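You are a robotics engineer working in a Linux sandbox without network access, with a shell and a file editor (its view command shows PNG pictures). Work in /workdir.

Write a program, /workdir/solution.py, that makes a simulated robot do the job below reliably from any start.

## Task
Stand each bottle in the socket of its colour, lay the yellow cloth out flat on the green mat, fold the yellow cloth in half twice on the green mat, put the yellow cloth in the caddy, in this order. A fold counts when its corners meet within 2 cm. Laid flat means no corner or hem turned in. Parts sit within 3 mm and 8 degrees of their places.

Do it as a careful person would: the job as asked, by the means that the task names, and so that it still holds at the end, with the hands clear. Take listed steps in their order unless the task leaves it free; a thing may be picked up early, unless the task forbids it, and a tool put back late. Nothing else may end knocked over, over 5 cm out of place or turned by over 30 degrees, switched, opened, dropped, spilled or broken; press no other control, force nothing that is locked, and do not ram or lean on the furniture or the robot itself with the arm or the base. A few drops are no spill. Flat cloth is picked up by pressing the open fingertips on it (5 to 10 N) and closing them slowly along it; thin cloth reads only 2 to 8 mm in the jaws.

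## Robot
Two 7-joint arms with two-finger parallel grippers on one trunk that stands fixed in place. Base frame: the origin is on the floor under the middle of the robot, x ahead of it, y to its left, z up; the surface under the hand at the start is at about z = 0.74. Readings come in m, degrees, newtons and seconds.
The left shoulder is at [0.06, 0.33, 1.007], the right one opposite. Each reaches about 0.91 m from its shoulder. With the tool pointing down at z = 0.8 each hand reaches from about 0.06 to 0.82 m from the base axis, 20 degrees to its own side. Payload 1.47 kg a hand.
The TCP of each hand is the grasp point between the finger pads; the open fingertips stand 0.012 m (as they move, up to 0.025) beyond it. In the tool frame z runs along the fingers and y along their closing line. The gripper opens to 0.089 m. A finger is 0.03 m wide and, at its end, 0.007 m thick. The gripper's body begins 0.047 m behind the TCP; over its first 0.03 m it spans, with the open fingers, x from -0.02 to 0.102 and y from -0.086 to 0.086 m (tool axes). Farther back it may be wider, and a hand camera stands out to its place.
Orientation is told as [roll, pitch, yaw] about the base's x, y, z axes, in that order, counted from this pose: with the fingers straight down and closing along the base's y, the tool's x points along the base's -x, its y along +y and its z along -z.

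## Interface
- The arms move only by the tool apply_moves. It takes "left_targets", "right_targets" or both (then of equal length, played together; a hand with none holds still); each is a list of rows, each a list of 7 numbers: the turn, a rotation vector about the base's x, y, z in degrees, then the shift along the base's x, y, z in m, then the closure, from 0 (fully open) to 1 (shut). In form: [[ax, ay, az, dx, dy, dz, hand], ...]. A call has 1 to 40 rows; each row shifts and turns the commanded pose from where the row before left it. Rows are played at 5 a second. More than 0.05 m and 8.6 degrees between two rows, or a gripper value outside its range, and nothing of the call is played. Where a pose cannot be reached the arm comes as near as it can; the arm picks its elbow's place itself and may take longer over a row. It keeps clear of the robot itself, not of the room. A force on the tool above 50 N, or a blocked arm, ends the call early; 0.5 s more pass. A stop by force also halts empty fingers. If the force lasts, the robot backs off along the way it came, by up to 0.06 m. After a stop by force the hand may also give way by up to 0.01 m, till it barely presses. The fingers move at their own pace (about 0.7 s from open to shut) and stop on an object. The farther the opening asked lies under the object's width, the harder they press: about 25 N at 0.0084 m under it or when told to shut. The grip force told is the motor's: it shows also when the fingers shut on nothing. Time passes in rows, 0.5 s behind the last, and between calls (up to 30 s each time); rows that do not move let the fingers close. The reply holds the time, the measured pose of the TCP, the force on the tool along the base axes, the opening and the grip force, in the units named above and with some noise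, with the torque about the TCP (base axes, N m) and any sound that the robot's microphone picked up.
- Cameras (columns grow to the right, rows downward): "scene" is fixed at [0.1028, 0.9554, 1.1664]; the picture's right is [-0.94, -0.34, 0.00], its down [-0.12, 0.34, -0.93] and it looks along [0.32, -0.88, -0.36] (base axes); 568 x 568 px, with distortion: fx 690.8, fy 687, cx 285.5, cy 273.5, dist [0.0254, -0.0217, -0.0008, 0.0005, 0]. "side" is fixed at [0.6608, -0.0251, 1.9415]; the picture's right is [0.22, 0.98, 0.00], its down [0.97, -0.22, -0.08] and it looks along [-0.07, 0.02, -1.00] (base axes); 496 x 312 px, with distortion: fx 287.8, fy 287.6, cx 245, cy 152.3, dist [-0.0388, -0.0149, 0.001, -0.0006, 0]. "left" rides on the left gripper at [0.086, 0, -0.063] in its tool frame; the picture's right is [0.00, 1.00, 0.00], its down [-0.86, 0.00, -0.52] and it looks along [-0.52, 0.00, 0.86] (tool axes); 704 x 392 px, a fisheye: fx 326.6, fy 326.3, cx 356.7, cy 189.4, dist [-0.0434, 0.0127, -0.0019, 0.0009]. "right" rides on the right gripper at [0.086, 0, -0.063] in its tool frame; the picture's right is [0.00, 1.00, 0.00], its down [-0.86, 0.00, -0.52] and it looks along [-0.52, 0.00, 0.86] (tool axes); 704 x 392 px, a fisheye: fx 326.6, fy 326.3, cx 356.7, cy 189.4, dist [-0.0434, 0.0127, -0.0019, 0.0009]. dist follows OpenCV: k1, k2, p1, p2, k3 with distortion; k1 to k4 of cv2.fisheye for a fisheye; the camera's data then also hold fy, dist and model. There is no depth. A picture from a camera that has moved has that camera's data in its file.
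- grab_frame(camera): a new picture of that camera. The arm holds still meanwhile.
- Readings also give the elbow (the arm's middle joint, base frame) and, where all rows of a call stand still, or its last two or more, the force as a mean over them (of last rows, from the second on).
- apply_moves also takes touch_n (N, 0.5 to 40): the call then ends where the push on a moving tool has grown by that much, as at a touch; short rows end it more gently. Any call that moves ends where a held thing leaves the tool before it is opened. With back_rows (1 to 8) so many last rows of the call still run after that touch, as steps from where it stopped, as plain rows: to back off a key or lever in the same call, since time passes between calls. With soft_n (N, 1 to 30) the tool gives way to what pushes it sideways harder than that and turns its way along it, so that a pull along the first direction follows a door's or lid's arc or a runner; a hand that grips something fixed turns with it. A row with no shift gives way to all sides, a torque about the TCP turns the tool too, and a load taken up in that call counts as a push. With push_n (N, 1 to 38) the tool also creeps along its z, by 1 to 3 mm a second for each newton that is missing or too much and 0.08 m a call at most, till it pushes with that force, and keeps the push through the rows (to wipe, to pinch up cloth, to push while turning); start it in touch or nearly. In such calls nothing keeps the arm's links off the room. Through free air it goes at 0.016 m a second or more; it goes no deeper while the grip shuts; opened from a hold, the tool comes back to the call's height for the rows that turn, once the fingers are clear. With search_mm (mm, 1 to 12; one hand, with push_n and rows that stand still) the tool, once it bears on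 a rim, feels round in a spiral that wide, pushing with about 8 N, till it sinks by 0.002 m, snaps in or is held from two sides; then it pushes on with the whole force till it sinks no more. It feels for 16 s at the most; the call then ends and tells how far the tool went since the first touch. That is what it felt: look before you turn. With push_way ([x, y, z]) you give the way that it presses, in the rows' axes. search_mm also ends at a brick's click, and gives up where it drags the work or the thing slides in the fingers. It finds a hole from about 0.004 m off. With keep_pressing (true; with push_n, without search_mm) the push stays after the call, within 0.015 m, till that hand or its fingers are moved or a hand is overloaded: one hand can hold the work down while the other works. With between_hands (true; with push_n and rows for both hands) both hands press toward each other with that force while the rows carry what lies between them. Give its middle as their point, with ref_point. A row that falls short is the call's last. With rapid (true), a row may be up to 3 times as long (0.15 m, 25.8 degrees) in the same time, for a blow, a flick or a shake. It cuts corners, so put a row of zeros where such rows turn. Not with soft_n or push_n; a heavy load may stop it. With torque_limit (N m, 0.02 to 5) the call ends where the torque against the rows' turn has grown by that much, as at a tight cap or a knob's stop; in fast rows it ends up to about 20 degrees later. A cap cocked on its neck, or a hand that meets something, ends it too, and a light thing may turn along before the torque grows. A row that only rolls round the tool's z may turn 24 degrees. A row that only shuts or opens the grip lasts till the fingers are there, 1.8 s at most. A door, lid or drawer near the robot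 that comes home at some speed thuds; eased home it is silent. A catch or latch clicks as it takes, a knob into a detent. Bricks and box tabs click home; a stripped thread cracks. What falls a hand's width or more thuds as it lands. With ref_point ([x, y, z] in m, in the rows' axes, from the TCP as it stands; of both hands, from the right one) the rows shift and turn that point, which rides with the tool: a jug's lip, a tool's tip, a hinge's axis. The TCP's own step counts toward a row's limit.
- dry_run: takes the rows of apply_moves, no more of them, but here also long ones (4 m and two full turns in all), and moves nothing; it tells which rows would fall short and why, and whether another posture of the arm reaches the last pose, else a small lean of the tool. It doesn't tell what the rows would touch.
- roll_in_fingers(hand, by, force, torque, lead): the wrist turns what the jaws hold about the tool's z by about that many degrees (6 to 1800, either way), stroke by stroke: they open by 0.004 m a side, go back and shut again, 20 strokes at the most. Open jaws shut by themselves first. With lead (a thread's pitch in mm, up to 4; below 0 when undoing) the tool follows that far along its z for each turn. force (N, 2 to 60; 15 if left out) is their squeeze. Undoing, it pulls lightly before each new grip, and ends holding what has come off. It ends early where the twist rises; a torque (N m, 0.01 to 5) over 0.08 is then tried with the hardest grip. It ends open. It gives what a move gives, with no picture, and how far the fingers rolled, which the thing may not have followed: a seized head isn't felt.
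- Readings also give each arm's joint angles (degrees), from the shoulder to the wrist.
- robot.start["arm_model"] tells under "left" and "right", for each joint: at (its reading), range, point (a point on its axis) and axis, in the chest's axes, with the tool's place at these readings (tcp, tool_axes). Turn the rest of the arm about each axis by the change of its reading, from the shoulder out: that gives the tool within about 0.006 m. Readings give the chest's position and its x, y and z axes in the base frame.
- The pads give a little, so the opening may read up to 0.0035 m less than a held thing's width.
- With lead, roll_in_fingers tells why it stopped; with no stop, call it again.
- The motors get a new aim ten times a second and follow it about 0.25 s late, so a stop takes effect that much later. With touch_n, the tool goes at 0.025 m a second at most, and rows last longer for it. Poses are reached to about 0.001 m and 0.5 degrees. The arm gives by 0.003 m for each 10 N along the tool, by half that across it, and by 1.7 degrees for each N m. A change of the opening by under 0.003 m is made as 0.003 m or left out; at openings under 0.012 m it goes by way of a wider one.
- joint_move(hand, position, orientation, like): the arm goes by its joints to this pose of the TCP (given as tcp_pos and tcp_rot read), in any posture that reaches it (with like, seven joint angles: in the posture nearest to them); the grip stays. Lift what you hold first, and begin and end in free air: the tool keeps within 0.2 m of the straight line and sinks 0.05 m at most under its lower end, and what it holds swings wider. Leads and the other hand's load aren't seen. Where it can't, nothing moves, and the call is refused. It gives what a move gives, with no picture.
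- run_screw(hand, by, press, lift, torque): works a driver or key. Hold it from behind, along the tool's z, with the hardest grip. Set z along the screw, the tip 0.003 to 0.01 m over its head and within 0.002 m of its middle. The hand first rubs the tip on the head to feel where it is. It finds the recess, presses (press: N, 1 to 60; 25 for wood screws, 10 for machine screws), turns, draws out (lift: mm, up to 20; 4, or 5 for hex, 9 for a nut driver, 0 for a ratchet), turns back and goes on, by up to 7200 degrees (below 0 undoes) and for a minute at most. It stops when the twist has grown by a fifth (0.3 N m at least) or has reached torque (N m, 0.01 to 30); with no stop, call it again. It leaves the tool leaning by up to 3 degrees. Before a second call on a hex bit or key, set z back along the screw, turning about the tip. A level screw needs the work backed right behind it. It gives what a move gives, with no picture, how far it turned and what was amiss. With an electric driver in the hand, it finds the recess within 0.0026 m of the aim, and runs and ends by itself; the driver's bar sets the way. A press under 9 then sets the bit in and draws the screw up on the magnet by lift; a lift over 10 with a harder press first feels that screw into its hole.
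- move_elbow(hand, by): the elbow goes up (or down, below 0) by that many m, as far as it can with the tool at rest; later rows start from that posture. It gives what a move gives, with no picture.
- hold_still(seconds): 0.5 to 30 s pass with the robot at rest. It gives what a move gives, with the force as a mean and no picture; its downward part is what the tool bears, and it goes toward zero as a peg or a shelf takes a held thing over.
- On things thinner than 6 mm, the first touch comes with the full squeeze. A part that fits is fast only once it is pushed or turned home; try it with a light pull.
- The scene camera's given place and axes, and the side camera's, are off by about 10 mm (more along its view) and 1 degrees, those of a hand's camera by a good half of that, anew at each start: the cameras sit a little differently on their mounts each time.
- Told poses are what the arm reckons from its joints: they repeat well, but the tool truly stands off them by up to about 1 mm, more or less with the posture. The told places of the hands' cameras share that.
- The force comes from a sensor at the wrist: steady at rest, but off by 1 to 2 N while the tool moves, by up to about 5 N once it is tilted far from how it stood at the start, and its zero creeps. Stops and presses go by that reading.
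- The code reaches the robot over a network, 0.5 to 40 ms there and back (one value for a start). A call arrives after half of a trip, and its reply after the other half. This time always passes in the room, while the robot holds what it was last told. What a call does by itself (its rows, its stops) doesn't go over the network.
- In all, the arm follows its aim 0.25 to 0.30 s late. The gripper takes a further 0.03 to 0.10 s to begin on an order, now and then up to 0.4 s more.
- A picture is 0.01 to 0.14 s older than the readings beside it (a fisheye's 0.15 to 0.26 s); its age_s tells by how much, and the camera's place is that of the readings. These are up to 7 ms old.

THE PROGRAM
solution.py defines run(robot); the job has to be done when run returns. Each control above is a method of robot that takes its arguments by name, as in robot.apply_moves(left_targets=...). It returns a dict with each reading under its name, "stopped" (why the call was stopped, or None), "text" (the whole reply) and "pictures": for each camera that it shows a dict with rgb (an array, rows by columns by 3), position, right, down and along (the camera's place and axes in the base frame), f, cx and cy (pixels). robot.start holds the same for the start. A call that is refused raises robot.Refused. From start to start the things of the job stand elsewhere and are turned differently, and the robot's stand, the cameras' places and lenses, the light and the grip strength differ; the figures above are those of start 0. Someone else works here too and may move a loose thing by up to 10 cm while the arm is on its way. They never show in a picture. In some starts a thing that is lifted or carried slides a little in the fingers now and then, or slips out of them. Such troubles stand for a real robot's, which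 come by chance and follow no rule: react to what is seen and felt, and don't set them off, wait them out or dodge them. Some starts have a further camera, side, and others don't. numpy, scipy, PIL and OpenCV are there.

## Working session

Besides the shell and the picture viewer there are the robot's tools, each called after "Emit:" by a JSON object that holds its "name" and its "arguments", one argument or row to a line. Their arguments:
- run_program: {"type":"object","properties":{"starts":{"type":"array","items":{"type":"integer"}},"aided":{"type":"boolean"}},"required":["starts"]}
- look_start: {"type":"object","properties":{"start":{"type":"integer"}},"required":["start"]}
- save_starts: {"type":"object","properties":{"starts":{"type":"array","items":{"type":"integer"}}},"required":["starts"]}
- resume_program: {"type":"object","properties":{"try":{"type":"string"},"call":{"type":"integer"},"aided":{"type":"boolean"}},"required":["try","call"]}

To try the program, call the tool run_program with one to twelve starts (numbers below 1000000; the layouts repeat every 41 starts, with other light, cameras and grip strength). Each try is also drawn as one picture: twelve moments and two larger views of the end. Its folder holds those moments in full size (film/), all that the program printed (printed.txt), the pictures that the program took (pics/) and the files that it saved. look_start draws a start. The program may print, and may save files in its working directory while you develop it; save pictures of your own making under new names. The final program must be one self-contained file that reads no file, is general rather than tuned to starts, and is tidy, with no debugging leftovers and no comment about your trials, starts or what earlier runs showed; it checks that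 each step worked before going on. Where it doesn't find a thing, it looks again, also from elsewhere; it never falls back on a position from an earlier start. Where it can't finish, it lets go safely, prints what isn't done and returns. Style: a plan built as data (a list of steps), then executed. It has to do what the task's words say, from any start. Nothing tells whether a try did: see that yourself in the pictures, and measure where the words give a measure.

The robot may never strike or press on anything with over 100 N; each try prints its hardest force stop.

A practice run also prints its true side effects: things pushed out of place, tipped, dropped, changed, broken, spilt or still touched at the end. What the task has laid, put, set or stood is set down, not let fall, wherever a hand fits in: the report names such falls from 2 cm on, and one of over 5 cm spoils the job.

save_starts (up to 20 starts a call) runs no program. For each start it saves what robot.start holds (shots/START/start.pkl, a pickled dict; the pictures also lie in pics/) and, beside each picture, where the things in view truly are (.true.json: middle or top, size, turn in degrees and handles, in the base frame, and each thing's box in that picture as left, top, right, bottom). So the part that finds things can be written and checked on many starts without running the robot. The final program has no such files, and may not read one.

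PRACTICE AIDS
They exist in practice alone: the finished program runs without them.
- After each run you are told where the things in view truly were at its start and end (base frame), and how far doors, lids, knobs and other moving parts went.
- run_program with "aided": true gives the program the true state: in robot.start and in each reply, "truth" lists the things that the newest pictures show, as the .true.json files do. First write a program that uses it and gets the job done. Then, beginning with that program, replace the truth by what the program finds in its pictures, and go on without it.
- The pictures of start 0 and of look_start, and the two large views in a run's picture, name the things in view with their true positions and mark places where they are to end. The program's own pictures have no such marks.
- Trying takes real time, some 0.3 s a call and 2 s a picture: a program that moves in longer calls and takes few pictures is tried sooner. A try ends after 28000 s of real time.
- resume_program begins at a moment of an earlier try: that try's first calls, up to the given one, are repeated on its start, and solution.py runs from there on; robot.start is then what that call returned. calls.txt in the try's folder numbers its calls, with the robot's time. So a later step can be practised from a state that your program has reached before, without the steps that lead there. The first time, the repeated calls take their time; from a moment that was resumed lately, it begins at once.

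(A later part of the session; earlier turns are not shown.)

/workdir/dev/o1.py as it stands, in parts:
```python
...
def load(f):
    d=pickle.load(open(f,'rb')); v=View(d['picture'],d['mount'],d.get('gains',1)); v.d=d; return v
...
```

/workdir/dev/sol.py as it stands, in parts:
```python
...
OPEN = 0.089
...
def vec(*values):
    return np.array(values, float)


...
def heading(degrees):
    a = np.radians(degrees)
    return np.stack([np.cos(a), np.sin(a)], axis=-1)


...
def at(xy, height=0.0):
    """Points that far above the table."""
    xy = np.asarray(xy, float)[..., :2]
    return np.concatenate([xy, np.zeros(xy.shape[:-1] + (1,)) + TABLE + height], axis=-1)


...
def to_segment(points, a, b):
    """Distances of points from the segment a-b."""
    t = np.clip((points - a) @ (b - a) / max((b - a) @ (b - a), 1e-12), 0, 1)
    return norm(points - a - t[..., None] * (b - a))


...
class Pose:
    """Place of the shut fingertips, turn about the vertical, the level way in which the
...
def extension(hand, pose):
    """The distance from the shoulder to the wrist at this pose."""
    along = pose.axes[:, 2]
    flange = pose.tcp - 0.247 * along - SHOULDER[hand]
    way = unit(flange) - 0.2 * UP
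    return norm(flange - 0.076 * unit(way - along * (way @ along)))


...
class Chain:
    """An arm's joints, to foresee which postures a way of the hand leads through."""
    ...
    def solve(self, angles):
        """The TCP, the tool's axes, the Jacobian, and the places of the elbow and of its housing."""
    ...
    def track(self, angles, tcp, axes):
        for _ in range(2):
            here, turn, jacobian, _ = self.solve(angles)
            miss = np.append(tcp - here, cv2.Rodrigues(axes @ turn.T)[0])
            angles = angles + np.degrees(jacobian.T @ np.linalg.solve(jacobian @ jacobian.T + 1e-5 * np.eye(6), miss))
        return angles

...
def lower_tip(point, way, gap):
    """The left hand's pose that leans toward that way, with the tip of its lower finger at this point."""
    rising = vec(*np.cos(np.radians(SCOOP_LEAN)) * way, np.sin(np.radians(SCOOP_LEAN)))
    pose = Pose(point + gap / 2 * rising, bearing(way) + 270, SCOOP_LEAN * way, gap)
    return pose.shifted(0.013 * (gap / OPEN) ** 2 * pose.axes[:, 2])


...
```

```bash
cd /workdir/dev; cat > jm.py <<'E'
import pickle,numpy as np
from sol import *
st=pickle.load(open('/workdir/shots/0/start.pkl','rb')); ch=Chain('left',st['arm_model']['left'],st['chest position']); print(ch.range.tolist())
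def ik(like,p):
    a=np.array(like,float)
    for _ in range(12): a=ch.track(a,p.tcp,p.axes)
    return a
for n in (0.24,0.29,0.34):
  for b,y in ((-22,0.505),(-35,0.515)):
    way=heading(b); spot=vec(n-0.033,y); p=lower_tip(at(spot-0.04*way,0.12),way,0.074); rest=Pose(vec(0.36,0.46,0.98),180.,vec(0,0),OPEN)
    e=ik([-87,-23,-3,166,52,73,-54],p); print(n,b,e.round(),ch.solve(e)[3][0].round(2),'ext%.3f'%extension('left',p))
    for like in ([37,-46,-46,136,-31,82,7],[-140,60,130,130,-45,80,10],[-60,-20,60,130,20,70,-20]):
        s=ik(like,rest); T=[ch.solve(s+t*(e-s)) for t in np.linspace(0,1,21)]; tc=np.array([t[0] for t in T]); el=np.array([t[3][0] for t in T])
        print('    from',s.round(),'stray %.2f minz %.2f x %.2f..%.2f y %.2f..%.2f'%(to_segment(tc,tc[0],tc[-1]).max(),tc[:,2].min(),tc[:,0].min(),tc[:,0].max(),tc[:,1].min(),tc[:,1].max()),'el',el.min(0).round(2),el.max(0).round(2))
E
python3 jm.py; cd ../runs; grep -ho ' r\[[^]]*\] y[-0-9]* l\[[^]]*\] F\[[^]]*\] g[0-9.]* b\[-0.4[2-9][^]]*\] p\[[^]]*\]' 161*/log.txt | sed 's/F\[[^]]*\]//' | sort | awk '{print}' | head -20; grep -h -B1 -A0 'r\[0.2[67][0-9]*, -0.3[12][0-9]*, [01]' 161_start20[5]/log.txt 161_start221/log.txt | grep tuck | cut -c1-150 | head -8; grep -h 'tuck left' 161_start224/log.txt | sed -n '20,60p' | cut -c1-130 | awk 'NR%3==0' | head -12
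```

```text
[[-175.0, 175.0], [-116.0, 118.0], [-175.0, 175.0], [-3.0, 181.0], [-175.0, 175.0], [-95.0, 178.0], [-175.0, 175.0]]
0.24 -22 [-94. -23. -10. 162.  40.  82. -55.] [0.06 0.26 1.3 ] ext0.218
    from [ 37. -46. -45. 136. -31.  82.   7.] stray 0.02 minz 0.90 x 0.18..0.36 y 0.46..0.52 el [-0.1   0.25  1.24] [0.06 0.47 1.3 ]
    from [-135.   53.  131.  135.  -37.   87.   13.] stray 0.13 minz 0.83 x 0.16..0.36 y 0.40..0.52 el [-0.06  0.26  1.21] [0.07 0.51 1.3 ]
    from [-61. -35.  31. 137.  18.  74. -40.] stray 0.03 minz 0.90 x 0.18..0.36 y 0.46..0.52 el [0.02 0.2  1.27] [0.06 0.26 1.3 ]
0.24 -35 [-90. -12.  -8. 152.  37.  85. -61.] [0.05 0.32 1.3 ] ext0.272
    from [ 37. -46. -45. 136. -31.  82.   7.] stray 0.02 minz 0.90 x 0.18..0.36 y 0.46..0.53 el [-0.08  0.29  1.24] [0.05 0.47 1.3 ]
    from [-135.   53.  131.  135.  -37.   87.   13.] stray 0.14 minz 0.83 x 0.18..0.36 y 0.41..0.53 el [-0.06  0.32  1.21] [0.07 0.51 1.3 ]
    from [-61. -35.  31. 137.  18.  74. -40.] stray 0.02 minz 0.90 x 0.18..0.36 y 0.46..0.53 el [0.02 0.2  1.27] [0.06 0.32 1.3 ]
0.29 -22 [-88. -25.  -4. 164.  49.  77. -51.] [0.05 0.25 1.29] ext0.203
    from [ 37. -46. -45. 136. -31.  82.   7.] stray 0.04 minz 0.90 x 0.23..0.36 y 0.46..0.52 el [-0.1   0.25  1.24] [0.05 0.47 1.29]
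    from [-135.   53.  131.  135.  -37.   87.   13.] stray 0.16 minz 0.82 x 0.19..0.36 y 0.38..0.52 el [-0.06  0.25  1.21] [0.08 0.51 1.3 ]
    from [-61. -35.  31. 137.  18.  74. -40.] stray 0.01 minz 0.90 x 0.23..0.36 y 0.46..0.52 el [0.02 0.2  1.27] [0.05 0.25 1.29]
0.29 -35 [-85. -12.  -3. 153.  44.  82. -57.] [0.06 0.32 1.3 ] ext0.262
    from [ 37. -46. -45. 136. -31.  82.   7.] stray 0.04 minz 0.90 x 0.23..0.36 y 0.46..0.53 el [-0.08  0.29  1.24] [0.06 0.47 1.3 ]
    from [-135.   53.  131.  135.  -37.   87.   13.] stray 0.15 minz 0.83 x 0.21..0.36 y 0.40..0.53 el [-0.06  0.32  1.21] [0.08 0.51 1.3 ]
    from [-61. -35.  31. 137.  18.  74. -40.] stray 0.01 minz 0.90 x 0.23..0.36 y 0.46..0.53 el [0.02 0.2  1.27] [0.06 0.32 1.3 ]
0.34 -22 [-82. -24.   2. 164.  59.  72. -48.] [0.05 0.26 1.3 ] ext0.197
    from [ 37. -46. -45. 136. -31.  82.   7.] stray 0.06 minz 0.90 x 0.28..0.36 y 0.44..0.52 el [-0.09  0.25  1.24] [0.05 0.47 1.3 ]
    from [-135.   53.  131.  135.  -37.   87.   13.] stray 0.18 minz 0.82 x 0.22..0.36 y 0.36..0.52 el [-0.06  0.26  1.21] [0.09 0.51 1.3 ]
    from [-61. -35.  31. 137.  18.  74. -40.] stray 0.01 minz 0.90 x 0.28..0.36 y 0.46..0.52 el [0.02 0.2  1.27] [0.05 0.26 1.3 ]
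0.34 -35 [-80. -11.   2. 152.  52.  77. -54.] [0.06 0.32 1.3 ] ext0.261
    from [ 37. -46. -45. 136. -31.  82.   7.] stray 0.05 minz 0.90 x 0.28..0.36 y 0.46..0.53 el [-0.08  0.29  1.24] [0.06 0.47 1.3 ]
    from [-135.   53.  131.  135.  -37.   87.   13.] stray 0.17 minz 0.83 x 0.24..0.36 y 0.38..0.53 el [-0.06  0.32  1.21] [0.08 0.51 1.3 ]
    from [-61. -35.  31. 137.  18.  74. -40.] stray 0.01 minz 0.90 x 0.28..0.36 y 0.46..0.53 el [0.02 0.2  1.27] [0.06 0.32 1.3 ]
 r[0.3997, 0.0849, 1.0897] y-90 l[0.0, 28.0]  g2.4 b[-0.42  1.28] p[-0.5   1.24]
 r[0.4088, -0.0384, 1.0339] y-180 l[13.0, 0.0]  g56.4 b[-0.46  1.24] p[-0.39  1.22]
 r[0.4121, -0.0008, 1.0378] y-180 l[15.0, 0.0]  g78.5 b[-0.42  1.26] p[-0.42  1.26]
 r[0.4188, -0.2164, 0.8323] y-150 l[0.0, 0.0]  g45.5 b[-0.44  1.3 ] p[-0.44  1.29]
 r[0.4196, -0.2163, 0.8705] y-150 l[0.0, 0.0]  g60.4 b[-0.46  1.29] p[-0.46  1.29]
 r[0.4197, -0.2157, 0.7968] y-150 l[0.0, 0.0]  g60.4 b[-0.42  1.3 ] p[-0.42  1.3 ]
 r[0.4197, -0.2161, 0.7969] y-150 l[0.0, 0.0]  g45.5 b[-0.42  1.3 ] p[-0.42  1.3 ]
 r[0.4448, 0.0406, 0.9396] y-85 l[-2.0, 22.0]  g89.0 b[-0.45  1.22] p[-0.33  1.31]
 r[0.4711, -0.1921, 0.885] y-131 l[-1.0, 0.0]  g51.5 b[-0.42  1.3 ] p[-0.42  1.3 ]
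   . tuck right [56.0, 23.0, -4.0, 73.0, -17.0, 71.0, 56.0] [20.0, 31.0, 51.0, 71.0, -44.0, 80.0, 69.0] [[0.22, -0.23, 1.24], [0.3, -0.27, 1.2]] t426.
   . tuck right [5.0, -45.0, 21.0, 141.0, 13.0, 77.0, 19.0] [-10.0, -50.0, 31.0, 140.0, 22.0, 81.0, 9.0] [[-0.13, -0.27, 1.23], [-0.11, -0.35, 1.27]] 
   . tuck right [-87.0, -42.0, 125.0, 57.0, 17.0, 81.0, 50.0] [-84.0, -47.0, 114.0, 56.0, 26.0, 82.0, 47.0] [[0.08, -0.1, 1.19], [0.13, -0.15, 1.26]] 
   . tuck right [-69.0, -44.0, 107.0, 69.0, 25.0, 80.0, 49.0] [-67.0, -48.0, 100.0, 68.0, 32.0, 82.0, 46.0] [[0.02, -0.1, 1.2], [0.06, -0.15, 1.27]] t
   . tuck right [-71.0, -41.0, 112.0, 68.0, 20.0, 79.0, 51.0] [-68.0, -46.0, 104.0, 67.0, 29.0, 81.0, 47.0] [[0.03, -0.11, 1.2], [0.07, -0.16, 1.27]] 
   . tuck right [-21.0, -6.0, 39.0, 125.0, 30.0, 58.0, -93.0] [-13.0, -5.0, 32.0, 125.0, 29.0, 57.0, -92.0] [[0.08, -0.31, 1.3], [0.11, -0.4, 1.31]] t
   . tuck right [-73.0, -26.0, 116.0, 85.0, 8.0, 68.0, 46.0] [-69.0, -32.0, 106.0, 85.0, 17.0, 69.0, 41.0] [[0.05, -0.15, 1.25], [0.1, -0.22, 1.3]] t3
   . tuck right [-72.0, -42.0, 111.0, 66.0, 22.0, 80.0, 50.0] [-70.0, -47.0, 103.0, 66.0, 30.0, 82.0, 46.0] [[0.03, -0.1, 1.2], [0.07, -0.15, 1.26]] t
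   . tuck left [-175.0, 118.0, 113.0, 165.0, -56.0, 92.0, 36.0] [-175.0, 118.0, 113.0, 165.0, -56.0, 92.0, 36.0] [[-0.2, 0.4, 0.89
   . tuck left [-158.0, 89.0, 131.0, 148.0, -45.0, 82.0, 19.0] [-158.0, 89.0, 131.0, 148.0, -45.0, 82.0, 19.0] [[-0.2, 0.48, 1.05]
   . tuck left [-163.0, 88.0, 127.0, 160.0, -46.0, 78.0, 29.0] [-167.0, 83.0, 128.0, 160.0, -42.0, 74.0, 25.0] [[-0.21, 0.43, 1.08
   . tuck left [-175.0, 118.0, 114.0, 165.0, -56.0, 92.0, 37.0] [-175.0, 118.0, 114.0, 165.0, -56.0, 92.0, 37.0] [[-0.2, 0.4, 0.89
   . tuck left [-158.0, 88.0, 131.0, 148.0, -45.0, 82.0, 19.0] [-158.0, 88.0, 131.0, 148.0, -45.0, 82.0, 19.0] [[-0.2, 0.48, 1.05]
   . tuck left [-175.0, 105.0, 117.0, 165.0, -51.0, 83.0, 32.0] [-175.0, 105.0, 117.0, 165.0, -51.0, 83.0, 32.0] [[-0.22, 0.4, 0.9
   . tuck left [-171.0, 104.0, 123.0, 160.0, -46.0, 85.0, 33.0] [-175.0, 100.0, 123.0, 161.0, -43.0, 81.0, 29.0] [[-0.23, 0.4, 0.9
   . tuck left [-138.0, 87.0, 130.0, 149.0, -52.0, 92.0, 35.0] [-149.0, 75.0, 131.0, 151.0, -44.0, 82.0, 27.0] [[-0.15, 0.51, 1.12
   . tuck left [-176.0, 106.0, 117.0, 165.0, -51.0, 84.0, 32.0] [-175.0, 106.0, 117.0, 165.0, -51.0, 84.0, 32.0] [[-0.22, 0.4, 0.9
   . tuck left [-172.0, 105.0, 124.0, 161.0, -46.0, 85.0, 33.0] [-175.0, 100.0, 124.0, 161.0, -43.0, 81.0, 30.0] [[-0.23, 0.4, 0.9
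   . tuck left [-173.0, 91.0, 123.0, 163.0, -44.0, 76.0, 26.0] [-175.0, 88.0, 124.0, 164.0, -42.0, 73.0, 24.0] [[-0.23, 0.4, 1.05]
   . tuck left [-172.0, 111.0, 121.0, 162.0, -49.0, 89.0, 38.0] [-175.0, 106.0, 121.0, 162.0, -46.0, 85.0, 34.0] [[-0.22, 0.4, 0.9
```

```bash
cd /workdir/dev; cat mk.sh; wc -l src/*; cat src/60_fold.py
```

```text
#!/bin/bash
# mk.sh [extra files]: build dev/sol.py from the parts; with extras also solution.py = parts + extras
cd /workdir; cat dev/src/*.py > dev/sol.py
if [ $# -gt 0 ]; then cat dev/sol.py dev/dbg.py "$@" > solution.py; fi
  513 src/10_core.py
  223 src/20_caddy.py
  170 src/25_cloth.py
  118 src/30_job.py
  153 src/40_bottles.py
   74 src/45_room.py
  274 src/50_spread.py
  195 src/60_fold.py
   69 src/65_stow.py
   88 src/70_plan.py
 1877 total


# ---------------------------------------------------------------- folding the cloth

# The ways of the fingertips that draw two hanging halves onto the mat: x from its near edge, height, lean.
# Toward the robot, so that the far corners, which curl up from being held, come to lie inside the second fold.
FIRST_LAY = ((0.32, 0.16, 5), (0.29, 0.128, 15), (0.235, 0.08, 25), (0.18, 0.04, 30), (0.095, 0.016, 34))
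TABLE_EDGE = 0.02                           # how far before the mat it runs
JUT = 0.027                                 # how far the cloth is to stand out over it, for a finger to get under
SCOOP_LEAN = 56.0
# The lower fingertip's way up under it: from just before the table's edge, height, opening.
SCOOP = ((-0.04, 0.05, 0.074), (-0.04, -0.04, 0.074), (0.0, -0.04, 0.074), (0.0, -0.012, 0.062), (-0.002, 0.008, 0.04))
STRIP_AXIS, STRIP_Y = -22.0, 0.505          # how the once folded cloth is to lie, and where its end is taken
INSET, FLAP = 0.06, 0.028                   # from its open side and from its end to the fingertips that take it
# Their way that lays that end over: the angle at which the lifted half stands, lean.
SECOND_LAY = ((165, 52), (140, 40), (115, 22), (90, 0), (60, -22), (35, -34), (15, -40), (0, -40))
TWO_LAYERS = 0.0019                         # the least that the jaws read on them


def midline(cloth):
    """The middles of the right and the left side of the cloth's box."""
    box = cloth.box()
    middles = (box + np.roll(box, 1, axis=0)) / 2
    right = np.argmin(middles[:, 1])
    return middles[right], middles[right - 2]


def leave_fold(job, hands, gap, back):
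    """Opens with the lower finger staying where it is, and draws the fingers out from the fold."""
    arms, ways = job.arms, {}
    job.folded = True
    for hand in hands:
        pose = arms.pose(hand)
        rising = pose.axes[:, 1] * np.sign(pose.axes[2, 1])
        ways[hand] = pose.shifted(rising * gap / 2, gap=gap)
    arms.play({h: [[0, 0, 0, *(p.tip - arms.pose(h).tip) / 2, gap]] * 2 for h, p in ways.items()})
    arms.go({h: [reachable(h, p.shifted(vec(*-back * unit(p.lean), rise))) for rise in (0.005, 0.08)]
             for h, p in ways.items()}, step=0.03)


def fold_first(job):
    """Lifts the cloth by both ends of its midline and draws the two halves onto the mat together."""
    arms, near, points = job.arms, job.mat[0][0], obstacles(job)
    job.strip_length, job.evened, job.slid = None, False, False
    right, left = midline(job.cloth)
    way, yaws = unit(left - right), {h: 90.0 * SIDE[h] for h in HANDS}

    def stations(span):
        lay = [between_hands(yaws, near + x, lane(job), span, height, lean=-lean) for x, height, lean in FIRST_LAY]
        return [between_hands(yaws, *(left + right) / 2, span, 0.16), *lay]

    pinch(job, {"left": pinch_pose("left", left - 0.025 * way, bearing(way), 0.05, points),
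                "right": pinch_pose("right", right + 0.025 * way, bearing(way) - 180, 0.05, points)}, stations(CLOTH - 0.05))
    lifted, hanging, *lay = stations(norm(arms.pose("left").tip[:2] - arms.pose("right").tip[:2]) - 0.002)
    job.aim = vec(near + 0.17, lane(job))
    carry(job, [lifted, hanging], step=0.025, rest=2)
    carry(job, lay, step=0.018)
    leave_fold(job, HANDS, 0.024, 0.035)


def table_edge(job):
    return job.mat[0][0] - TABLE_EDGE


def slide(job, middle, spots, swing, force):
    """Presses the open left hand on the folded cloth and slides it through these spots, turning it on the first leg."""
    yaws = 180 + 0.515 * swing * vec(-1, *[1] * len(spots))
    way = [reachable("left", Pose(at(xy, -0.012), yaw, gap=OPEN)) for xy, yaw in zip((middle, *spots), yaws)]
    job.aim = spots[-1]
    job.rest("right")
    press(job, {"left": way[0]}, force, [{"left": pose} for pose in way[1:]])
    path = [pose for a, b in zip(way, way[1:]) for pose in between(a, b, rows_needed(a, b, 0.008, 4.5))]
    job.arms.follow({"left": [way[0], *path]}, push_n=force, push_way=[0, 0, -1])


def lower_tip(point, way, gap):
    """The left hand's pose that leans toward that way, with the tip of its lower finger at this point."""
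    rising = vec(*np.cos(np.radians(SCOOP_LEAN)) * way, np.sin(np.radians(SCOOP_LEAN)))
    pose = Pose(point + gap / 2 * rising, bearing(way) + 270, SCOOP_LEAN * way, gap)
    return pose.shifted(0.013 * (gap / OPEN) ** 2 * pose.axes[:, 2])


def scoop(job, xy, way, least, onward):
    """Brings the left hand's lower finger up under the cloth that juts over the table's edge, shuts at xy, and carries it onward."""
    arms = job.arms
    spot = xy + way * (table_edge(job) - 0.004 - 0.015 * abs(way[1]) - xy[0]) / way[0]
    poses = [lower_tip(at(spot + ahead * way, height), way, gap) for ahead, height, gap in SCOOP]
    job.rest("right")
    job.rest("left")
    arms.travel({"left": poses[0].shifted(0.05 * UP)})
    arms.tuck("left", [*poses, *(reachable("left", pose) for pose in onward)])
    arms.go({"left": poses[0]})
    arms.go({"left": poses[1:3]}, step=0.006, touch_n=6)
    arms.go({"left": poses[3:] + [lower_tip(at(xy, 0.008), way, gap) for gap in (0.04, 0.016)]}, step=0.006)
    arms.set_gap(["left"], 0.0)
    if arms.gap("left") < least:
        arms.set_gap(["left"], 0.03)
        arms.go({"left": [lower_tip(at(spot - 0.04 * way, height), way, 0.03) for height in (0.008, 0.06)]}, step=0.01)
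        raise Trouble("the fingers did not get all layers")
    carry(job, [{"left": pose} for pose in onward], step=0.012, turn=5, rest=1)


class Strip:
    """The once folded cloth. The place to take its near end, which may droop, is found by its length from the far one."""

    def __init__(self, box, length):
        sides = box - np.roll(box, 1, axis=0)
        self.axis = (bearing(max(sides, key=norm)) + 135) % 180 - 135
        self.way = heading(self.axis)
        side = across(self.way)
        far_left, near_left = np.roll(box, -np.argmax(box @ (side + self.way)), axis=0)[:2]
        self.length = length or norm(far_left - near_left)
        self.end = far_left - self.length * self.way - INSET * side
        self.middle = far_left - self.length / 2 * self.way - CLOTH / 4 * side


def strip_place(job):
    return vec(table_edge(job) - JUT, STRIP_Y)


def present_strip(job):
    """Turns the strip lengthwise, with its open side to the left, and slides its near end over the table's edge."""
    strip = Strip(job.cloth.box(), job.strip_length)
    job.strip_length, swing = strip.length, STRIP_AXIS - strip.axis
    goal = strip_place(job) + turned(strip.middle - strip.end, swing)
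    slide(job, strip.middle, [goal + 0.07 * heading(STRIP_AXIS), goal] if abs(swing) > 30 else [goal], swing, 4)


def strip_juts_out(job):
    strip = Strip(job.cloth.box(), job.strip_length)
    return folded_once(job) and abs(strip.axis - STRIP_AXIS) < 5.5 and (abs(strip.end - strip_place(job)) < (0.006, 0.015)).all()


def fold_second(job):
    """Takes the strip's near end by its faces and lays it on the far one."""
    strip = Strip(job.cloth.box(), job.strip_length)
    hinge, radius, lay = strip.end + strip.length / 2 * strip.way, strip.length / 2 - FLAP, []
    for angle, lean in SECOND_LAY:
        along, height = radius * heading(angle) * (0.48 + 0.5 / abs(heading(angle)).sum() if angle else 1)
        lay.append(Pose(at(hinge + along * strip.way, 0.012 + height), strip.axis + 270, lean * strip.way))
    scoop(job, hinge - radius * strip.way, strip.way, TWO_LAYERS, lay)
    job.aim, job.loose = strip.middle + CLOTH / 4 * strip.way, strip.axis + 45
    leave_fold(job, ["left"], 0.024, 0.035)


def slide_onto_mat(job):
    slide(job, job.cloth.middle, [job.cloth.middle + onto_mat(job)], 0, 3)


def even_out(job):
    """On both sides of the loose corner, one finger pins the edge that stands out, and the other slides the upper layers up to it."""
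    arms, box, job.evened = job.arms, job.cloth.box(), True
    k = np.argmax(box @ (1, 1))
    ways = sorted((unit(box[k] - box[k - 1]), unit(box[k] - box[k - 3])), key=lambda way: -way[0])
    iron(job, box[k], 0.02)
    for out, aside in (ways, ways[::-1]):
        spot = box[k] - 0.025 * aside
        edge = max((job.cloth.outline - spot)[abs((job.cloth.outline - spot) @ aside) < 0.01] @ out)
        shut = Pose(at(spot + (edge - 0.008) * out, 0.003), bearing(out) % 180 + 90, -3 * out)
        path = [shut.shifted(np.append(-gap / 2 * out, 0), gap=gap) for gap in np.linspace(0.031, 0.013, 5)]
        press(job, {"left": path[0]}, 5)
        arms.follow({"left": path}, rest=1, push_n=5, push_way=[0, 0, -1])
        arms.go({"left": arms.pose("left").shifted(0.04 * UP)}, step=0.01)


def folded_once(job):
    if job.strip_length:
        return job.cloth.whole and 0.42 < job.cloth.area / CLOTH ** 2 < 0.58 and abs(job.cloth.sides()[0] - CLOTH / 2) < 0.015
    return on_mat(job) and job.cloth.fits(CLOTH / 2, CLOTH, 0.012, vec(0.012, 0.012, 0.018, 0.018), 0.014)


def beside_caddy(job):
    return job.cloth.middle[1] > caddy_corners(job.caddy)[:, 1].max()


def quartered(job):
    """Whether the cloth is folded twice, or near enough to be evened out. The more often it was folded anew, the less is asked."""
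    ease = 0.001 * job.fresh_starts
    if not beside_caddy(job):
        return False
    if job.evened:
        return job.cloth.fits(CLOTH / 2, CLOTH / 2, 0.013 + ease, 0.018 + ease, 0.014 + ease) and job.cloth.creases() < 0.0005 + 0.1 * ease
    return job.cloth.fits(CLOTH / 2, CLOTH / 2, 0.02, 0.03, 0.025)


def quartered_on_mat(job):
    return quartered(job) and on_mat(job)


def folded_twice(job):
    """Once it has been slid to the table's edge, where it droops, it only has to look much the same and be beside the caddy."""
    if job.slid:
        return job.cloth.fits(CLOTH / 2, CLOTH / 2, 0.04, 0.03, 0.03) and beside_caddy(job)
    neat = job.cloth.fits(CLOTH / 2, CLOTH / 2, 0.006, 0.010, 0.008) and job.cloth.creases() < 0.0002
    return quartered_on_mat(job) and (neat or job.evened)
```

```bash
cd /workdir/dev; cat src/10_core.py
```

```text
"""Stand the bottles in their sockets, spread the cloth, fold it twice and put it in the caddy."""
from collections import Counter
from contextlib import suppress
from dataclasses import dataclass, field, replace
from itertools import permutations
from typing import Callable

import cv2
import numpy as np
from scipy import ndimage
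from scipy.optimize import least_squares
from scipy.spatial.transform import Rotation

TABLE = 0.74
UP = np.array([0.0, 0.0, 1.0])
HANDS = ("left", "right")
SIDE = {"left": 1, "right": -1}
OTHER = {"left": "right", "right": "left"}
SHOULDER = {"left": np.array([0.06, 0.33, 1.007]), "right": np.array([0.06, -0.33, 1.007])}
ELBOW_IN = {"left": 0.42, "right": 0.17}    # how far to its side each elbow stays, unless the hand reaches across
ELBOW_OUT = {"left": 0.6, "right": 0.40}    # and how far it may swing
ELBOW_LOW = 1.02                            # with the elbow that high the forearm clears the bottles
JOINT_MARGINS = (30, 6, 45, 6, 6, 6, 6)     # how far from its ends each joint is kept
EASY_POSTURE = np.array([37, -46, -46, 136, -31, 82, 7])     # of the left arm at rest
HOVER = 0.145                               # fingertips that high clear every bottle
OPEN = 0.089
TIP = 0.025                                 # from the TCP to the tips of the shut fingers
FINGERS_DOWN = np.diag([-1.0, 1.0, -1.0])


class Trouble(Exception):
    """A step did not come out as it should."""


# ---------------------------------------------------------------- geometry

def vec(*values):
    return np.array(values, float)


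def norm(v):
    return np.linalg.norm(v, axis=-1)


def unit(v):
    v = np.asarray(v, float)
    return v / np.maximum(norm(v), 1e-12)[..., None]


def heading(degrees):
    a = np.radians(degrees)
    return np.stack([np.cos(a), np.sin(a)], axis=-1)


def bearing(v):
    return float(np.degrees(np.arctan2(v[1], v[0])))


def across(v):
    """The level vector a quarter turn to the left of v."""
    return np.stack([-v[..., 1], v[..., 0]], axis=-1)


def turned(points, degrees):
    c, s = heading(degrees)
    return np.asarray(points, float) @ np.array([[c, s], [-s, c]])


def at(xy, height=0.0):
    """Points that far above the table."""
    xy = np.asarray(xy, float)[..., :2]
    return np.concatenate([xy, np.zeros(xy.shape[:-1] + (1,)) + TABLE + height], axis=-1)


def wrap(degrees, middle=0.0):
    return (degrees - middle + 180.0) % 360.0 - 180.0 + middle


def to_segment(points, a, b):
    """Distances of points from the segment a-b."""
    t = np.clip((points - a) @ (b - a) / max((b - a) @ (b - a), 1e-12), 0, 1)
    return norm(points - a - t[..., None] * (b - a))


def tilt(lean):
    """The turn that points downward fingers toward this level way, by its length in degrees."""
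    return Rotation.from_rotvec([lean[1], -lean[0], 0.0], degrees=True)


@dataclass
class Pose:
    """Place of the shut fingertips, turn about the vertical, the level way in which the
    fingers lean (its length in degrees) and the opening (None: as it is)."""
    tip: np.ndarray
    yaw: float
    lean: np.ndarray = field(default_factory=lambda: np.zeros(2))
    gap: float = None

    @classmethod
    def of(cls, tip, turn, near_yaw, gap=None):
        """The pose of a hand turned so from fingers down; its yaw is counted near the one given."""
        along = turn.apply(-UP)
        lean = unit(along[:2]) * np.degrees(np.arccos(np.clip(-along[2], -1, 1)))
        return cls(tip, wrap(bearing((tilt(-lean) * turn).apply([1.0, 0.0, 0.0])), near_yaw), lean, gap)

    @property
    def turn(self):
        return tilt(self.lean) * Rotation.from_euler("z", self.yaw, degrees=True)

    @property
    def axes(self):
        return self.turn.as_matrix() @ FINGERS_DOWN

    @property
    def tcp(self):
        return self.tip - TIP * self.axes[:, 2]

    def shifted(self, by, **changes):
        return replace(self, tip=self.tip + by, **changes)

    def toward(self, other, t):
        return Pose(self.tip + t * (other.tip - self.tip), self.yaw + t * (other.yaw - self.yaw),
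                    self.lean + t * (other.lean - self.lean), self.gap + t * (other.gap - self.gap))


def extension(hand, pose):
    """The distance from the shoulder to the wrist at this pose."""
    along = pose.axes[:, 2]
    flange = pose.tcp - 0.247 * along - SHOULDER[hand]
    way = unit(flange) - 0.2 * UP
    return norm(flange - 0.076 * unit(way - along * (way @ along)))


def slack(hand, pose):
    """How much farther the arm could stretch or fold at this pose."""
    length = extension(hand, pose)
    return min(0.632 - length, length - 0.18)


def reachable(hand, pose):
    """The pose with as little lean, away from the shoulder or toward it, added as the arm needs."""
    outward = unit(pose.tip[:2] - SHOULDER[hand][:2]) * np.sign(extension(hand, pose) - 0.4)
    for extra in range(60):
        leaning = replace(pose, lean=pose.lean + extra * outward)
        if slack(hand, leaning) > 0:
            break
    return leaning


def gripper_boxes(gap):
    """Boxes that hold one half of the gripper, in the tool's axes."""
    half = (gap or 0.0) / 2
    return np.array([((-0.015, half, -0.030), (0.015, half + 0.011, TIP)),
                     ((-0.016, half, -0.047), (0.016, half + 0.030, -0.030)),
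                     ((-0.020, 0.0, -0.130), (0.020, half + 0.048, -0.047)),
                     ((-0.038, 0.0, -0.300), (0.038, 0.055, -0.050)),
                     ((0.0, 0.0, -0.130), (0.105, 0.030, -0.047)),
                     ((-0.062, 0.0, -0.130), (0.0, 0.030, -0.083))])


def gripper_points(pose):
    """Points all over the gripper at this pose."""
    shares = np.moveaxis(np.mgrid[0:1:3j, 0:1:2j, 0:1:4j], 0, -1).reshape(-1, 1, 3)
    low, high = np.moveaxis(gripper_boxes(pose.gap), 1, 0)
    points = (low + shares * (high - low)).reshape(-1, 3)
    return pose.tcp + np.vstack([points, points * (1, -1, 1)]) @ pose.axes.T


def clearance(pose, points):
    """The least distance between the gripper at this pose and these points."""
    q = (points - pose.tcp) @ pose.axes
    q[:, 1] = abs(q[:, 1])
    boxes = gripper_boxes(pose.gap)
    beyond = np.maximum(boxes[:, 0] - q[:, None], q[:, None] - boxes[:, 1])
    return float((norm(beyond.clip(0)) + beyond.max(axis=2).clip(None, 0)).min(initial=1.0))


def easy_yaw(hand, tip):
    """The yaw at which the last joint stands in the middle of its range."""
    return bearing(tip[:2] - SHOULDER[hand][:2]) + 180.0 * SIDE[hand]


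def yaw_fits(hand, pose, margin=15.0):
    return abs(pose.yaw - easy_yaw(hand, pose.tip)) < 180.0 - margin


# ---------------------------------------------------------------- cameras

MAT_RGB = vec(104, 120, 97)


def white_balance(rgb):
    """The gains that give the mat, the greenest of the picture's large patches, its usual colour."""
    pixels = cv2.blur(rgb.astype(np.float32), (5, 5))[::3, ::3].reshape(-1, 3)
    pixels = pixels[(pixels.min(axis=1) > 25) & (pixels.max(axis=1) < 245)] / MAT_RGB
    tints = np.log(pixels[:, ::2] / pixels[:, 1:2])
    counts = ndimage.gaussian_filter(np.histogram2d(*tints.T, bins=50, range=[(-0.5, 0.5)] * 2)[0], 1.0)
    greenest = np.argwhere((counts == ndimage.maximum_filter(counts, 5)) & (counts >= 0.25 * counts.max()))[0]
    red, blue = np.median(tints[norm(tints + 0.49 - 0.02 * greenest) < 0.05], axis=0)
    return np.exp(-vec(red, 0, blue))


class View:
    """A picture with its camera. mount corrects the told camera: a turn and a shift in its axes."""

    def __init__(self, picture, mount, gains):
        self.rgb = np.ascontiguousarray(np.uint8((picture["rgb"] * gains).round().clip(0, 255)))
        u, _, vt = np.linalg.svd(np.array([picture[k] for k in ("right", "down", "along")], float).T)
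        self.told_axes, self.told_place = u @ vt, np.array(picture["position"], float)
        self.focus = vec(picture["f"], picture.get("fy", picture["f"]))
        self.centre = vec(picture["cx"], picture["cy"])
        self.dist = np.array(picture["dist"], float)
        self.mount = mount
        hsv = cv2.cvtColor(cv2.GaussianBlur(self.rgb, (0, 0), 0.7).astype(np.float32) / 255, cv2.COLOR_RGB2HSV)
        self.hue, self.sat, self.val = cv2.split(hsv)
        self.mat = (abs(self.hue - 118) < 52) & (self.sat > 0.08) & (self.sat < 0.36) & (self.val > 0.2)
        self.mat_rgb = np.median(self.rgb[self.mat], axis=0) if self.mat.sum() > 2000 else MAT_RGB
        self.mat_level = min(self.mat_rgb.max() / 255, 0.55)
        self.glare = ndimage.maximum_filter(picture["rgb"][..., 0], 3) > 250

    @property
    def axes(self):
        return self.told_axes @ Rotation.from_rotvec(self.mount[:3]).as_matrix()

    @property
    def place(self):
        return self.told_place + self.told_axes @ self.mount[3:]

    def project(self, points):
        q = (np.asarray(points, float) - self.place) @ self.axes
        r = np.hypot(q[..., 0], q[..., 1]) + 1e-12
        t = np.minimum(np.arctan2(r, q[..., 2]), 1.6)
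        stretch = t * (1 + t * t * np.polyval(self.dist[::-1], t * t)) / r
        return q[..., :2] * stretch[..., None] * self.focus + self.centre

    def rays(self, pixels):
        n = (np.asarray(pixels, float) - self.centre) / self.focus
        t = seen = np.maximum(norm(n), 1e-9)
        for _ in range(6):
            t = seen / (1 + t * t * np.polyval(self.dist[::-1], t * t))
        q = np.concatenate([n * (np.sin(t) / seen)[..., None], np.cos(t)[..., None]], axis=-1)
        return q @ self.axes.T

    def hit(self, pixels, height=0.0):
        rays = self.rays(pixels)
        return self.place + rays * ((TABLE + height - self.place[2]) / rays[..., 2])[..., None]

    def inside(self, pixels):
        rows, columns = self.hue.shape
        return ((pixels > 2) & (pixels < (columns - 3, rows - 3))).all(axis=-1) & (norm(pixels - self.centre) < 340)

    def clear(self, pixels):
        """Which pixels lie inside and are not hidden by the hand's own, nearly shut fingers."""
        below = pixels[..., 1] - self.centre[1] - 20
        wedge = (below > 0) & (abs(pixels[..., 0] - self.centre[0]) < 70 + 0.5 * below + 2 * (below - 110).clip(0))
        return self.inside(pixels) & ~wedge

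    def tones(self):
        """How much more red and how much less blue than the mat each pixel is."""
        tone = np.log((cv2.GaussianBlur(self.rgb.astype(np.float32), (0, 0), 0.7) + 4) / (self.mat_rgb + 4))
        return tone[..., 0] - tone[..., 1], tone[..., 1] - tone[..., 2]

    def colour(self, hue):
        """How much each pixel is of that strong hue (None: white), from 0 to 1. Overexposed orange looks yellower."""
        if hue is None:
            grey = self.val * (1 - self.sat)
            around = cv2.morphologyEx(grey, cv2.MORPH_OPEN, np.ones((81, 81), np.uint8))
            bright = np.clip((grey / np.clip(1.8 * around, 0.7 * self.mat_level, self.mat_level) - 0.85) / 0.25, 0, 1)
            return bright * np.clip((0.36 - self.sat) / 0.08, 0, 1) * ~self.mat
        off, width, least = wrap(self.hue - hue), 19, 0.38
        if 15 < hue < 60:
            off, width, least = off - self.glare * off.clip(0, 12), 11, 0.58 - 0.06 * self.glare
        return np.clip((width - abs(off)) / 4, 0, 1) * np.clip((self.sat - least) / 0.08, 0, 1) * (self.val > 0.1)


def sample(image, pixels):
    """The image at these pixels (any shape of at least two axes); 0 outside."""
    if not pixels.size:
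        return np.zeros(pixels.shape[:-1] + image.shape[2:])
    grid = pixels.reshape(-1, pixels.shape[-2], 2).astype(np.float32)
    out = cv2.remap(image.astype(np.float32), grid[..., 0], grid[..., 1], cv2.INTER_LINEAR)
    return out.reshape(pixels.shape[:-1] + image.shape[2:])


class Grid:
    """A level raster over the table: rows along x, columns along y."""

    def __init__(self, low, high, cell):
        self.low, self.cell = np.asarray(low, float), cell
        self.shape = tuple(int(n) for n in np.round((np.asarray(high) - self.low) / cell))
        self.xy = self.low + cell * np.moveaxis(np.indices(self.shape), 0, -1)

    def index(self, xy):
        return (np.asarray(xy)[..., :2] - self.low) / self.cell

    def read(self, image, xy, outside=0.0):
        index = np.moveaxis(self.index(xy), -1, 0)
        values = ndimage.map_coordinates(image.astype(float), index.reshape(2, -1), order=1, cval=outside)
        return values.reshape(index.shape[1:])

    def ring_mean(self, image, inner, outer):
        n = int(outer / self.cell) + 1
        r = self.cell * np.hypot(*np.mgrid[-n:n + 1, -n:n + 1])
        kernel = ((r >= inner) & (r <= outer)).astype(np.float32)
        return cv2.filter2D(image.astype(np.float32), -1, kernel / kernel.sum())

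    def peak(self, image):
        index = np.unravel_index(np.argmax(image), self.shape)
        return self.xy[index].copy(), float(image[index])


# ---------------------------------------------------------------- arms

class Chain:
    """An arm's joints, to foresee which postures a way of the hand leads through."""

    def __init__(self, hand, model, chest):
        self.hand = hand
        self.zero, self.range = np.array(model["at"]), np.array(model["range"])
        self.points, self.lines = np.array(model["point"]) + chest, unit(model["axis"])
        self.tcp, self.axes = np.array(model["tcp"]) + chest, np.array(model["tool_axes"]).T

    def solve(self, angles):
        """The TCP, the tool's axes, the Jacobian, and the places of the elbow and of its housing."""
        turn, shift, points, lines = np.eye(3), np.zeros(3), [], []
        for point, line, angle in zip(self.points, self.lines, np.radians(angles - self.zero)):
            points.append(turn @ point + shift)
            lines.append(turn @ line)
            turn = turn @ cv2.Rodrigues(line * angle)[0]
            shift = points[-1] - turn @ point
        tcp = turn @ self.tcp + shift
        jacobian = np.hstack([np.cross(lines, tcp - np.array(points)), lines]).T
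        return tcp, turn @ self.axes, jacobian, np.array([points[3], points[3] - 0.095 * lines[3]])

    def track(self, angles, tcp, axes):
        for _ in range(2):
            here, turn, jacobian, _ = self.solve(angles)
            miss = np.append(tcp - here, cv2.Rodrigues(axes @ turn.T)[0])
            angles = angles + np.degrees(jacobian.T @ np.linalg.solve(jacobian @ jacobian.T + 1e-5 * np.eye(6), miss))
        return angles

    def swivels(self, start, stray):
        """Other postures for the same pose of the tool, that the joints reach with the tool sinking little and straying that far at most."""
        tcp, axes = self.solve(start)[:2]
        mirrored = self.track(wrap(start * vec(1, -1, 1, 1, 1, 1, 1) + vec(180, 0, 180, 0, 0, 0, 0)), tcp, axes)
        ends = [(angles, sign * np.linalg.svd(self.solve(angles)[2])[2][-1]) for angles in (start, mirrored) for sign in (1, -1)]
        for _ in range(24):
            for k, (angles, way) in enumerate(ends):
                free = np.linalg.svd(self.solve(angles)[2])[2][-1]
                way = free * np.sign(free @ way)
                ends[k] = angles, _ = self.track(angles + 12 * way, tcp, axes), way
                strays = np.array([self.solve(start + t * (angles - start))[0] - tcp for t in (0.25, 0.5, 0.75)])
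                if norm(strays).max() < stray and -strays[:, 2].min() < max(tcp[2] - TIP - TABLE - HOVER, 0.008):
                    yield angles

    def strains(self, angles, path):
        """For each pose: above 0 where a joint comes to its end, or the elbow too far in, out or down."""
        side = SIDE[self.hand]
        for pose in path:
            angles = self.track(angles, pose.tcp, pose.axes)
            beyond = (np.maximum(angles - self.range[:, 1], self.range[:, 0] - angles) + JOINT_MARGINS).max()
            elbow = self.solve(angles)[3]
            inward = min(ELBOW_IN[self.hand], 0.2 + (0.5 if side > 0 else -0.4) * pose.tcp[1]) - side * elbow[0, 1]
            outward = (side * elbow[:, 1]).max() - ELBOW_OUT[self.hand]
            yield max(outward, 0.3 * inward, ELBOW_LOW - elbow[:, 2].min(), 0.001 * beyond)

    def rate(self, angles, path):
        """For how many poses of the path the arm stays unstrained, and how much it has to spare just after them."""
        worst = np.maximum.accumulate(list(self.strains(angles, path)))
        count = int((worst <= 0).sum() * (worst[:3].max() <= 0))
        return count, -worst[min(count + 2, len(path) - 1)]

    def best_posture(self, angles, path, stray):
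        """The posture from which the arm gets farthest along the path unstrained (None: this one)."""
        best, rating = None, self.rate(angles, path)
        if rating[0] < len(path):
            rating = (rating[0], rating[1] + 0.005)
            for other in self.swivels(angles, stray):
                rating, best = max((rating, best), (self.rate(other, path), other), key=lambda option: option[0])
                if rating > (len(path), 0.015):
                    break
        return best


def between(start, goal, count):
    goal = replace(goal, gap=start.gap) if goal.gap is None else goal
    return [start.toward(goal, k / count) for k in range(1, count + 1)]


def rows_needed(start, goal, step, turn):
    swing = np.hypot(goal.yaw - start.yaw, norm(goal.lean - start.lean))
    return max(1, int(np.ceil(max(norm(goal.tip - start.tip) / step, swing / turn))))


class Arms:
    """Moves the hands through poses and takes their pictures."""

    def __init__(self, robot):
        self.robot, self.reply = robot, robot.start
        self.asked_gap = {h: 0.0 if self.reply[h + "_finger_force"] > 2 else min(self.gap(h), OPEN) for h in HANDS}
        self.mount, self.gains = {h: np.zeros(6) for h in HANDS}, {}
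        self.chain = {h: Chain(h, robot.start["arm_model"][h], robot.start["chest position"]) for h in HANDS}

    def angles(self, hand):
        return np.array(self.reply[hand + "_joint angles"])

    def gap(self, hand):
        return self.reply[hand + "_finger_gap"]

    def holds(self, hand):
        return self.asked_gap[hand] == 0 and self.gap(hand) > 0.0005

    def pose(self, hand):
        turn = Rotation.from_euler("xyz", self.reply[hand + "_tcp_rot"], degrees=True)
        tip = np.array(self.reply[hand + "_tcp_pos"]) + TIP * turn.apply(-UP)
        return Pose.of(tip, turn, easy_yaw(hand, tip) + SIDE[hand] * self.angles(hand)[6], self.asked_gap[hand])

    @property
    def touched(self):
        return "as was asked" in self.reply["text"]

    @property
    def lost(self):
        return "left the tool" in self.reply["text"]

    def play(self, rows, **options):
        """Plays rows (turn, shift, opening) for each hand, until they end or are stopped."""
        count = len(next(iter(rows.values())))
        for first in range(0, count, 40):
            part = {h: r[first:first + 40] for h, r in rows.items()}
            targets = {h + "_targets": [[*map(float, row[:6]), float(np.clip(1 - row[6] / OPEN, 0, 1))] for row in r]
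                       for h, r in part.items()}
            self.reply = self.robot.apply_moves(**targets, **options)
            self.asked_gap.update({h: r[-1][6] for h, r in part.items()})
            if self.reply["stopped"]:
                if not (self.touched or self.lost or "search_mm" in options):
                    raise Trouble(self.reply["stopped"])
                return
            if "would meet" in self.reply["text"] or "out of reach" in self.reply["text"]:
                raise Trouble("an arm fell short of its way")

    def paths(self, ways, step, turn):
        """The poses, row by row and all hands in step, from where the hands are through their ways."""
        ways = {h: w if isinstance(w, list) else [w] for h, w in ways.items()}
        paths = {h: [self.pose(h)] for h in ways}
        for goals in zip(*ways.values()):
            count = max(rows_needed(paths[h][-1], goal, step, turn) for h, goal in zip(ways, goals))
            for h, goal in zip(ways, goals):
                paths[h] += between(paths[h][-1], goal, count)
        return paths

    def follow(self, paths, rest=0, **options):
        rows = {h: [[*Rotation.from_matrix(b.axes @ a.axes.T).as_rotvec(degrees=True), *(b.tcp - a.tcp), b.gap]
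                    for a, b in zip(path, path[1:])] for h, path in paths.items()}
        self.play({h: r + [[0] * 6 + [r[-1][6]]] * rest for h, r in rows.items()}, **options)

    def go(self, ways, step=0.04, turn=7.5, **options):
        """Takes each hand through its poses, and rests for so many rows."""
        self.follow(self.paths(ways, step, turn), **options)

    def meets(self, hand, pose, force, step=0.005):
        """Goes to the pose, feeling for things in the way. A touch counts when a second try confirms it."""
        for _ in range(2):
            self.go({hand: pose}, step=step, touch_n=force)
            if not self.touched:
                return False
        return True

    def tuck(self, hand, way, stray=0.09):
        """In free air: swings the elbow to where it stays tucked in along that way. Tells for how many rows it may go on."""
        chain, path = self.chain[hand], self.paths({hand: way}, 0.05, 12)[hand][1:]
        posture = chain.best_posture(self.angles(hand), path, stray)
        if posture is not None:
            with suppress(self.robot.Refused):
                self.reply = self.robot.joint_move(hand=hand, position=self.reply[hand + "_tcp_pos"],
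                                                   orientation=self.reply[hand + "_tcp_rot"], like=posture.tolist())
        worst = np.maximum.accumulate(list(chain.strains(self.angles(hand), path)))
        return int(max((worst <= 0).sum(), (worst[:3] < 0.02).sum(), 1))

    def unwind(self, hand, pose):
        """In free air: goes to the pose by the joints, to turn a wrist back that has flipped over."""
        like = EASY_POSTURE * vec(SIDE[hand], 1, SIDE[hand], 1, SIDE[hand], 1, SIDE[hand])
        self.reply = self.robot.joint_move(hand=hand, position=pose.tcp.tolist(), like=like.tolist(),
                                           orientation=pose.turn.as_euler("xyz", degrees=True).tolist())

    def travel(self, ways, rest=0):
        """go, for empty hands in free air: in as many legs as it takes to keep the elbows tucked in."""
        paths = self.paths(ways, 0.04, 7.5)
        while len(next(iter(paths.values()))) > 1:
            count = min(self.tuck(hand, path[1:]) for hand, path in paths.items())
            last = count + 1 >= len(next(iter(paths.values())))
            self.follow({h: path[:count + 1] for h, path in paths.items()}, rest=rest * last)
            paths = {h: path[count:] for h, path in paths.items()}

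    def set_gap(self, hands, gap, rest=0):
        self.play({h: [[0] * 6 + [gap]] * (1 + rest) for h in hands})

    def look(self, hand):
        picture = self.robot.grab_frame(camera=hand)["pictures"][hand]
        if hand not in self.gains:
            self.gains[hand] = white_balance(picture["rgb"])
        return View(picture, self.mount[hand], self.gains[hand])

    def viewpoint(self, hand, xy, height, yaw, lean=22.0, gap=OPEN):
        """A pose, the fingers that high, from which the hand's camera looks at xy."""
        pose = Pose(at(xy, height), yaw, -lean * heading(yaw), gap)
        for _ in range(3):
            leaning = reachable(hand, pose)
            camera = leaning.tcp + leaning.axes @ vec(0.086, 0, -0.063)
            along = leaning.axes @ vec(-0.45, 0, 0.89)
            miss = np.asarray(xy) - (camera + along * (TABLE - camera[2]) / along[2])[:2]
            pose = pose.shifted(np.append(0.7 * miss, 0))
        return reachable(hand, pose)
```

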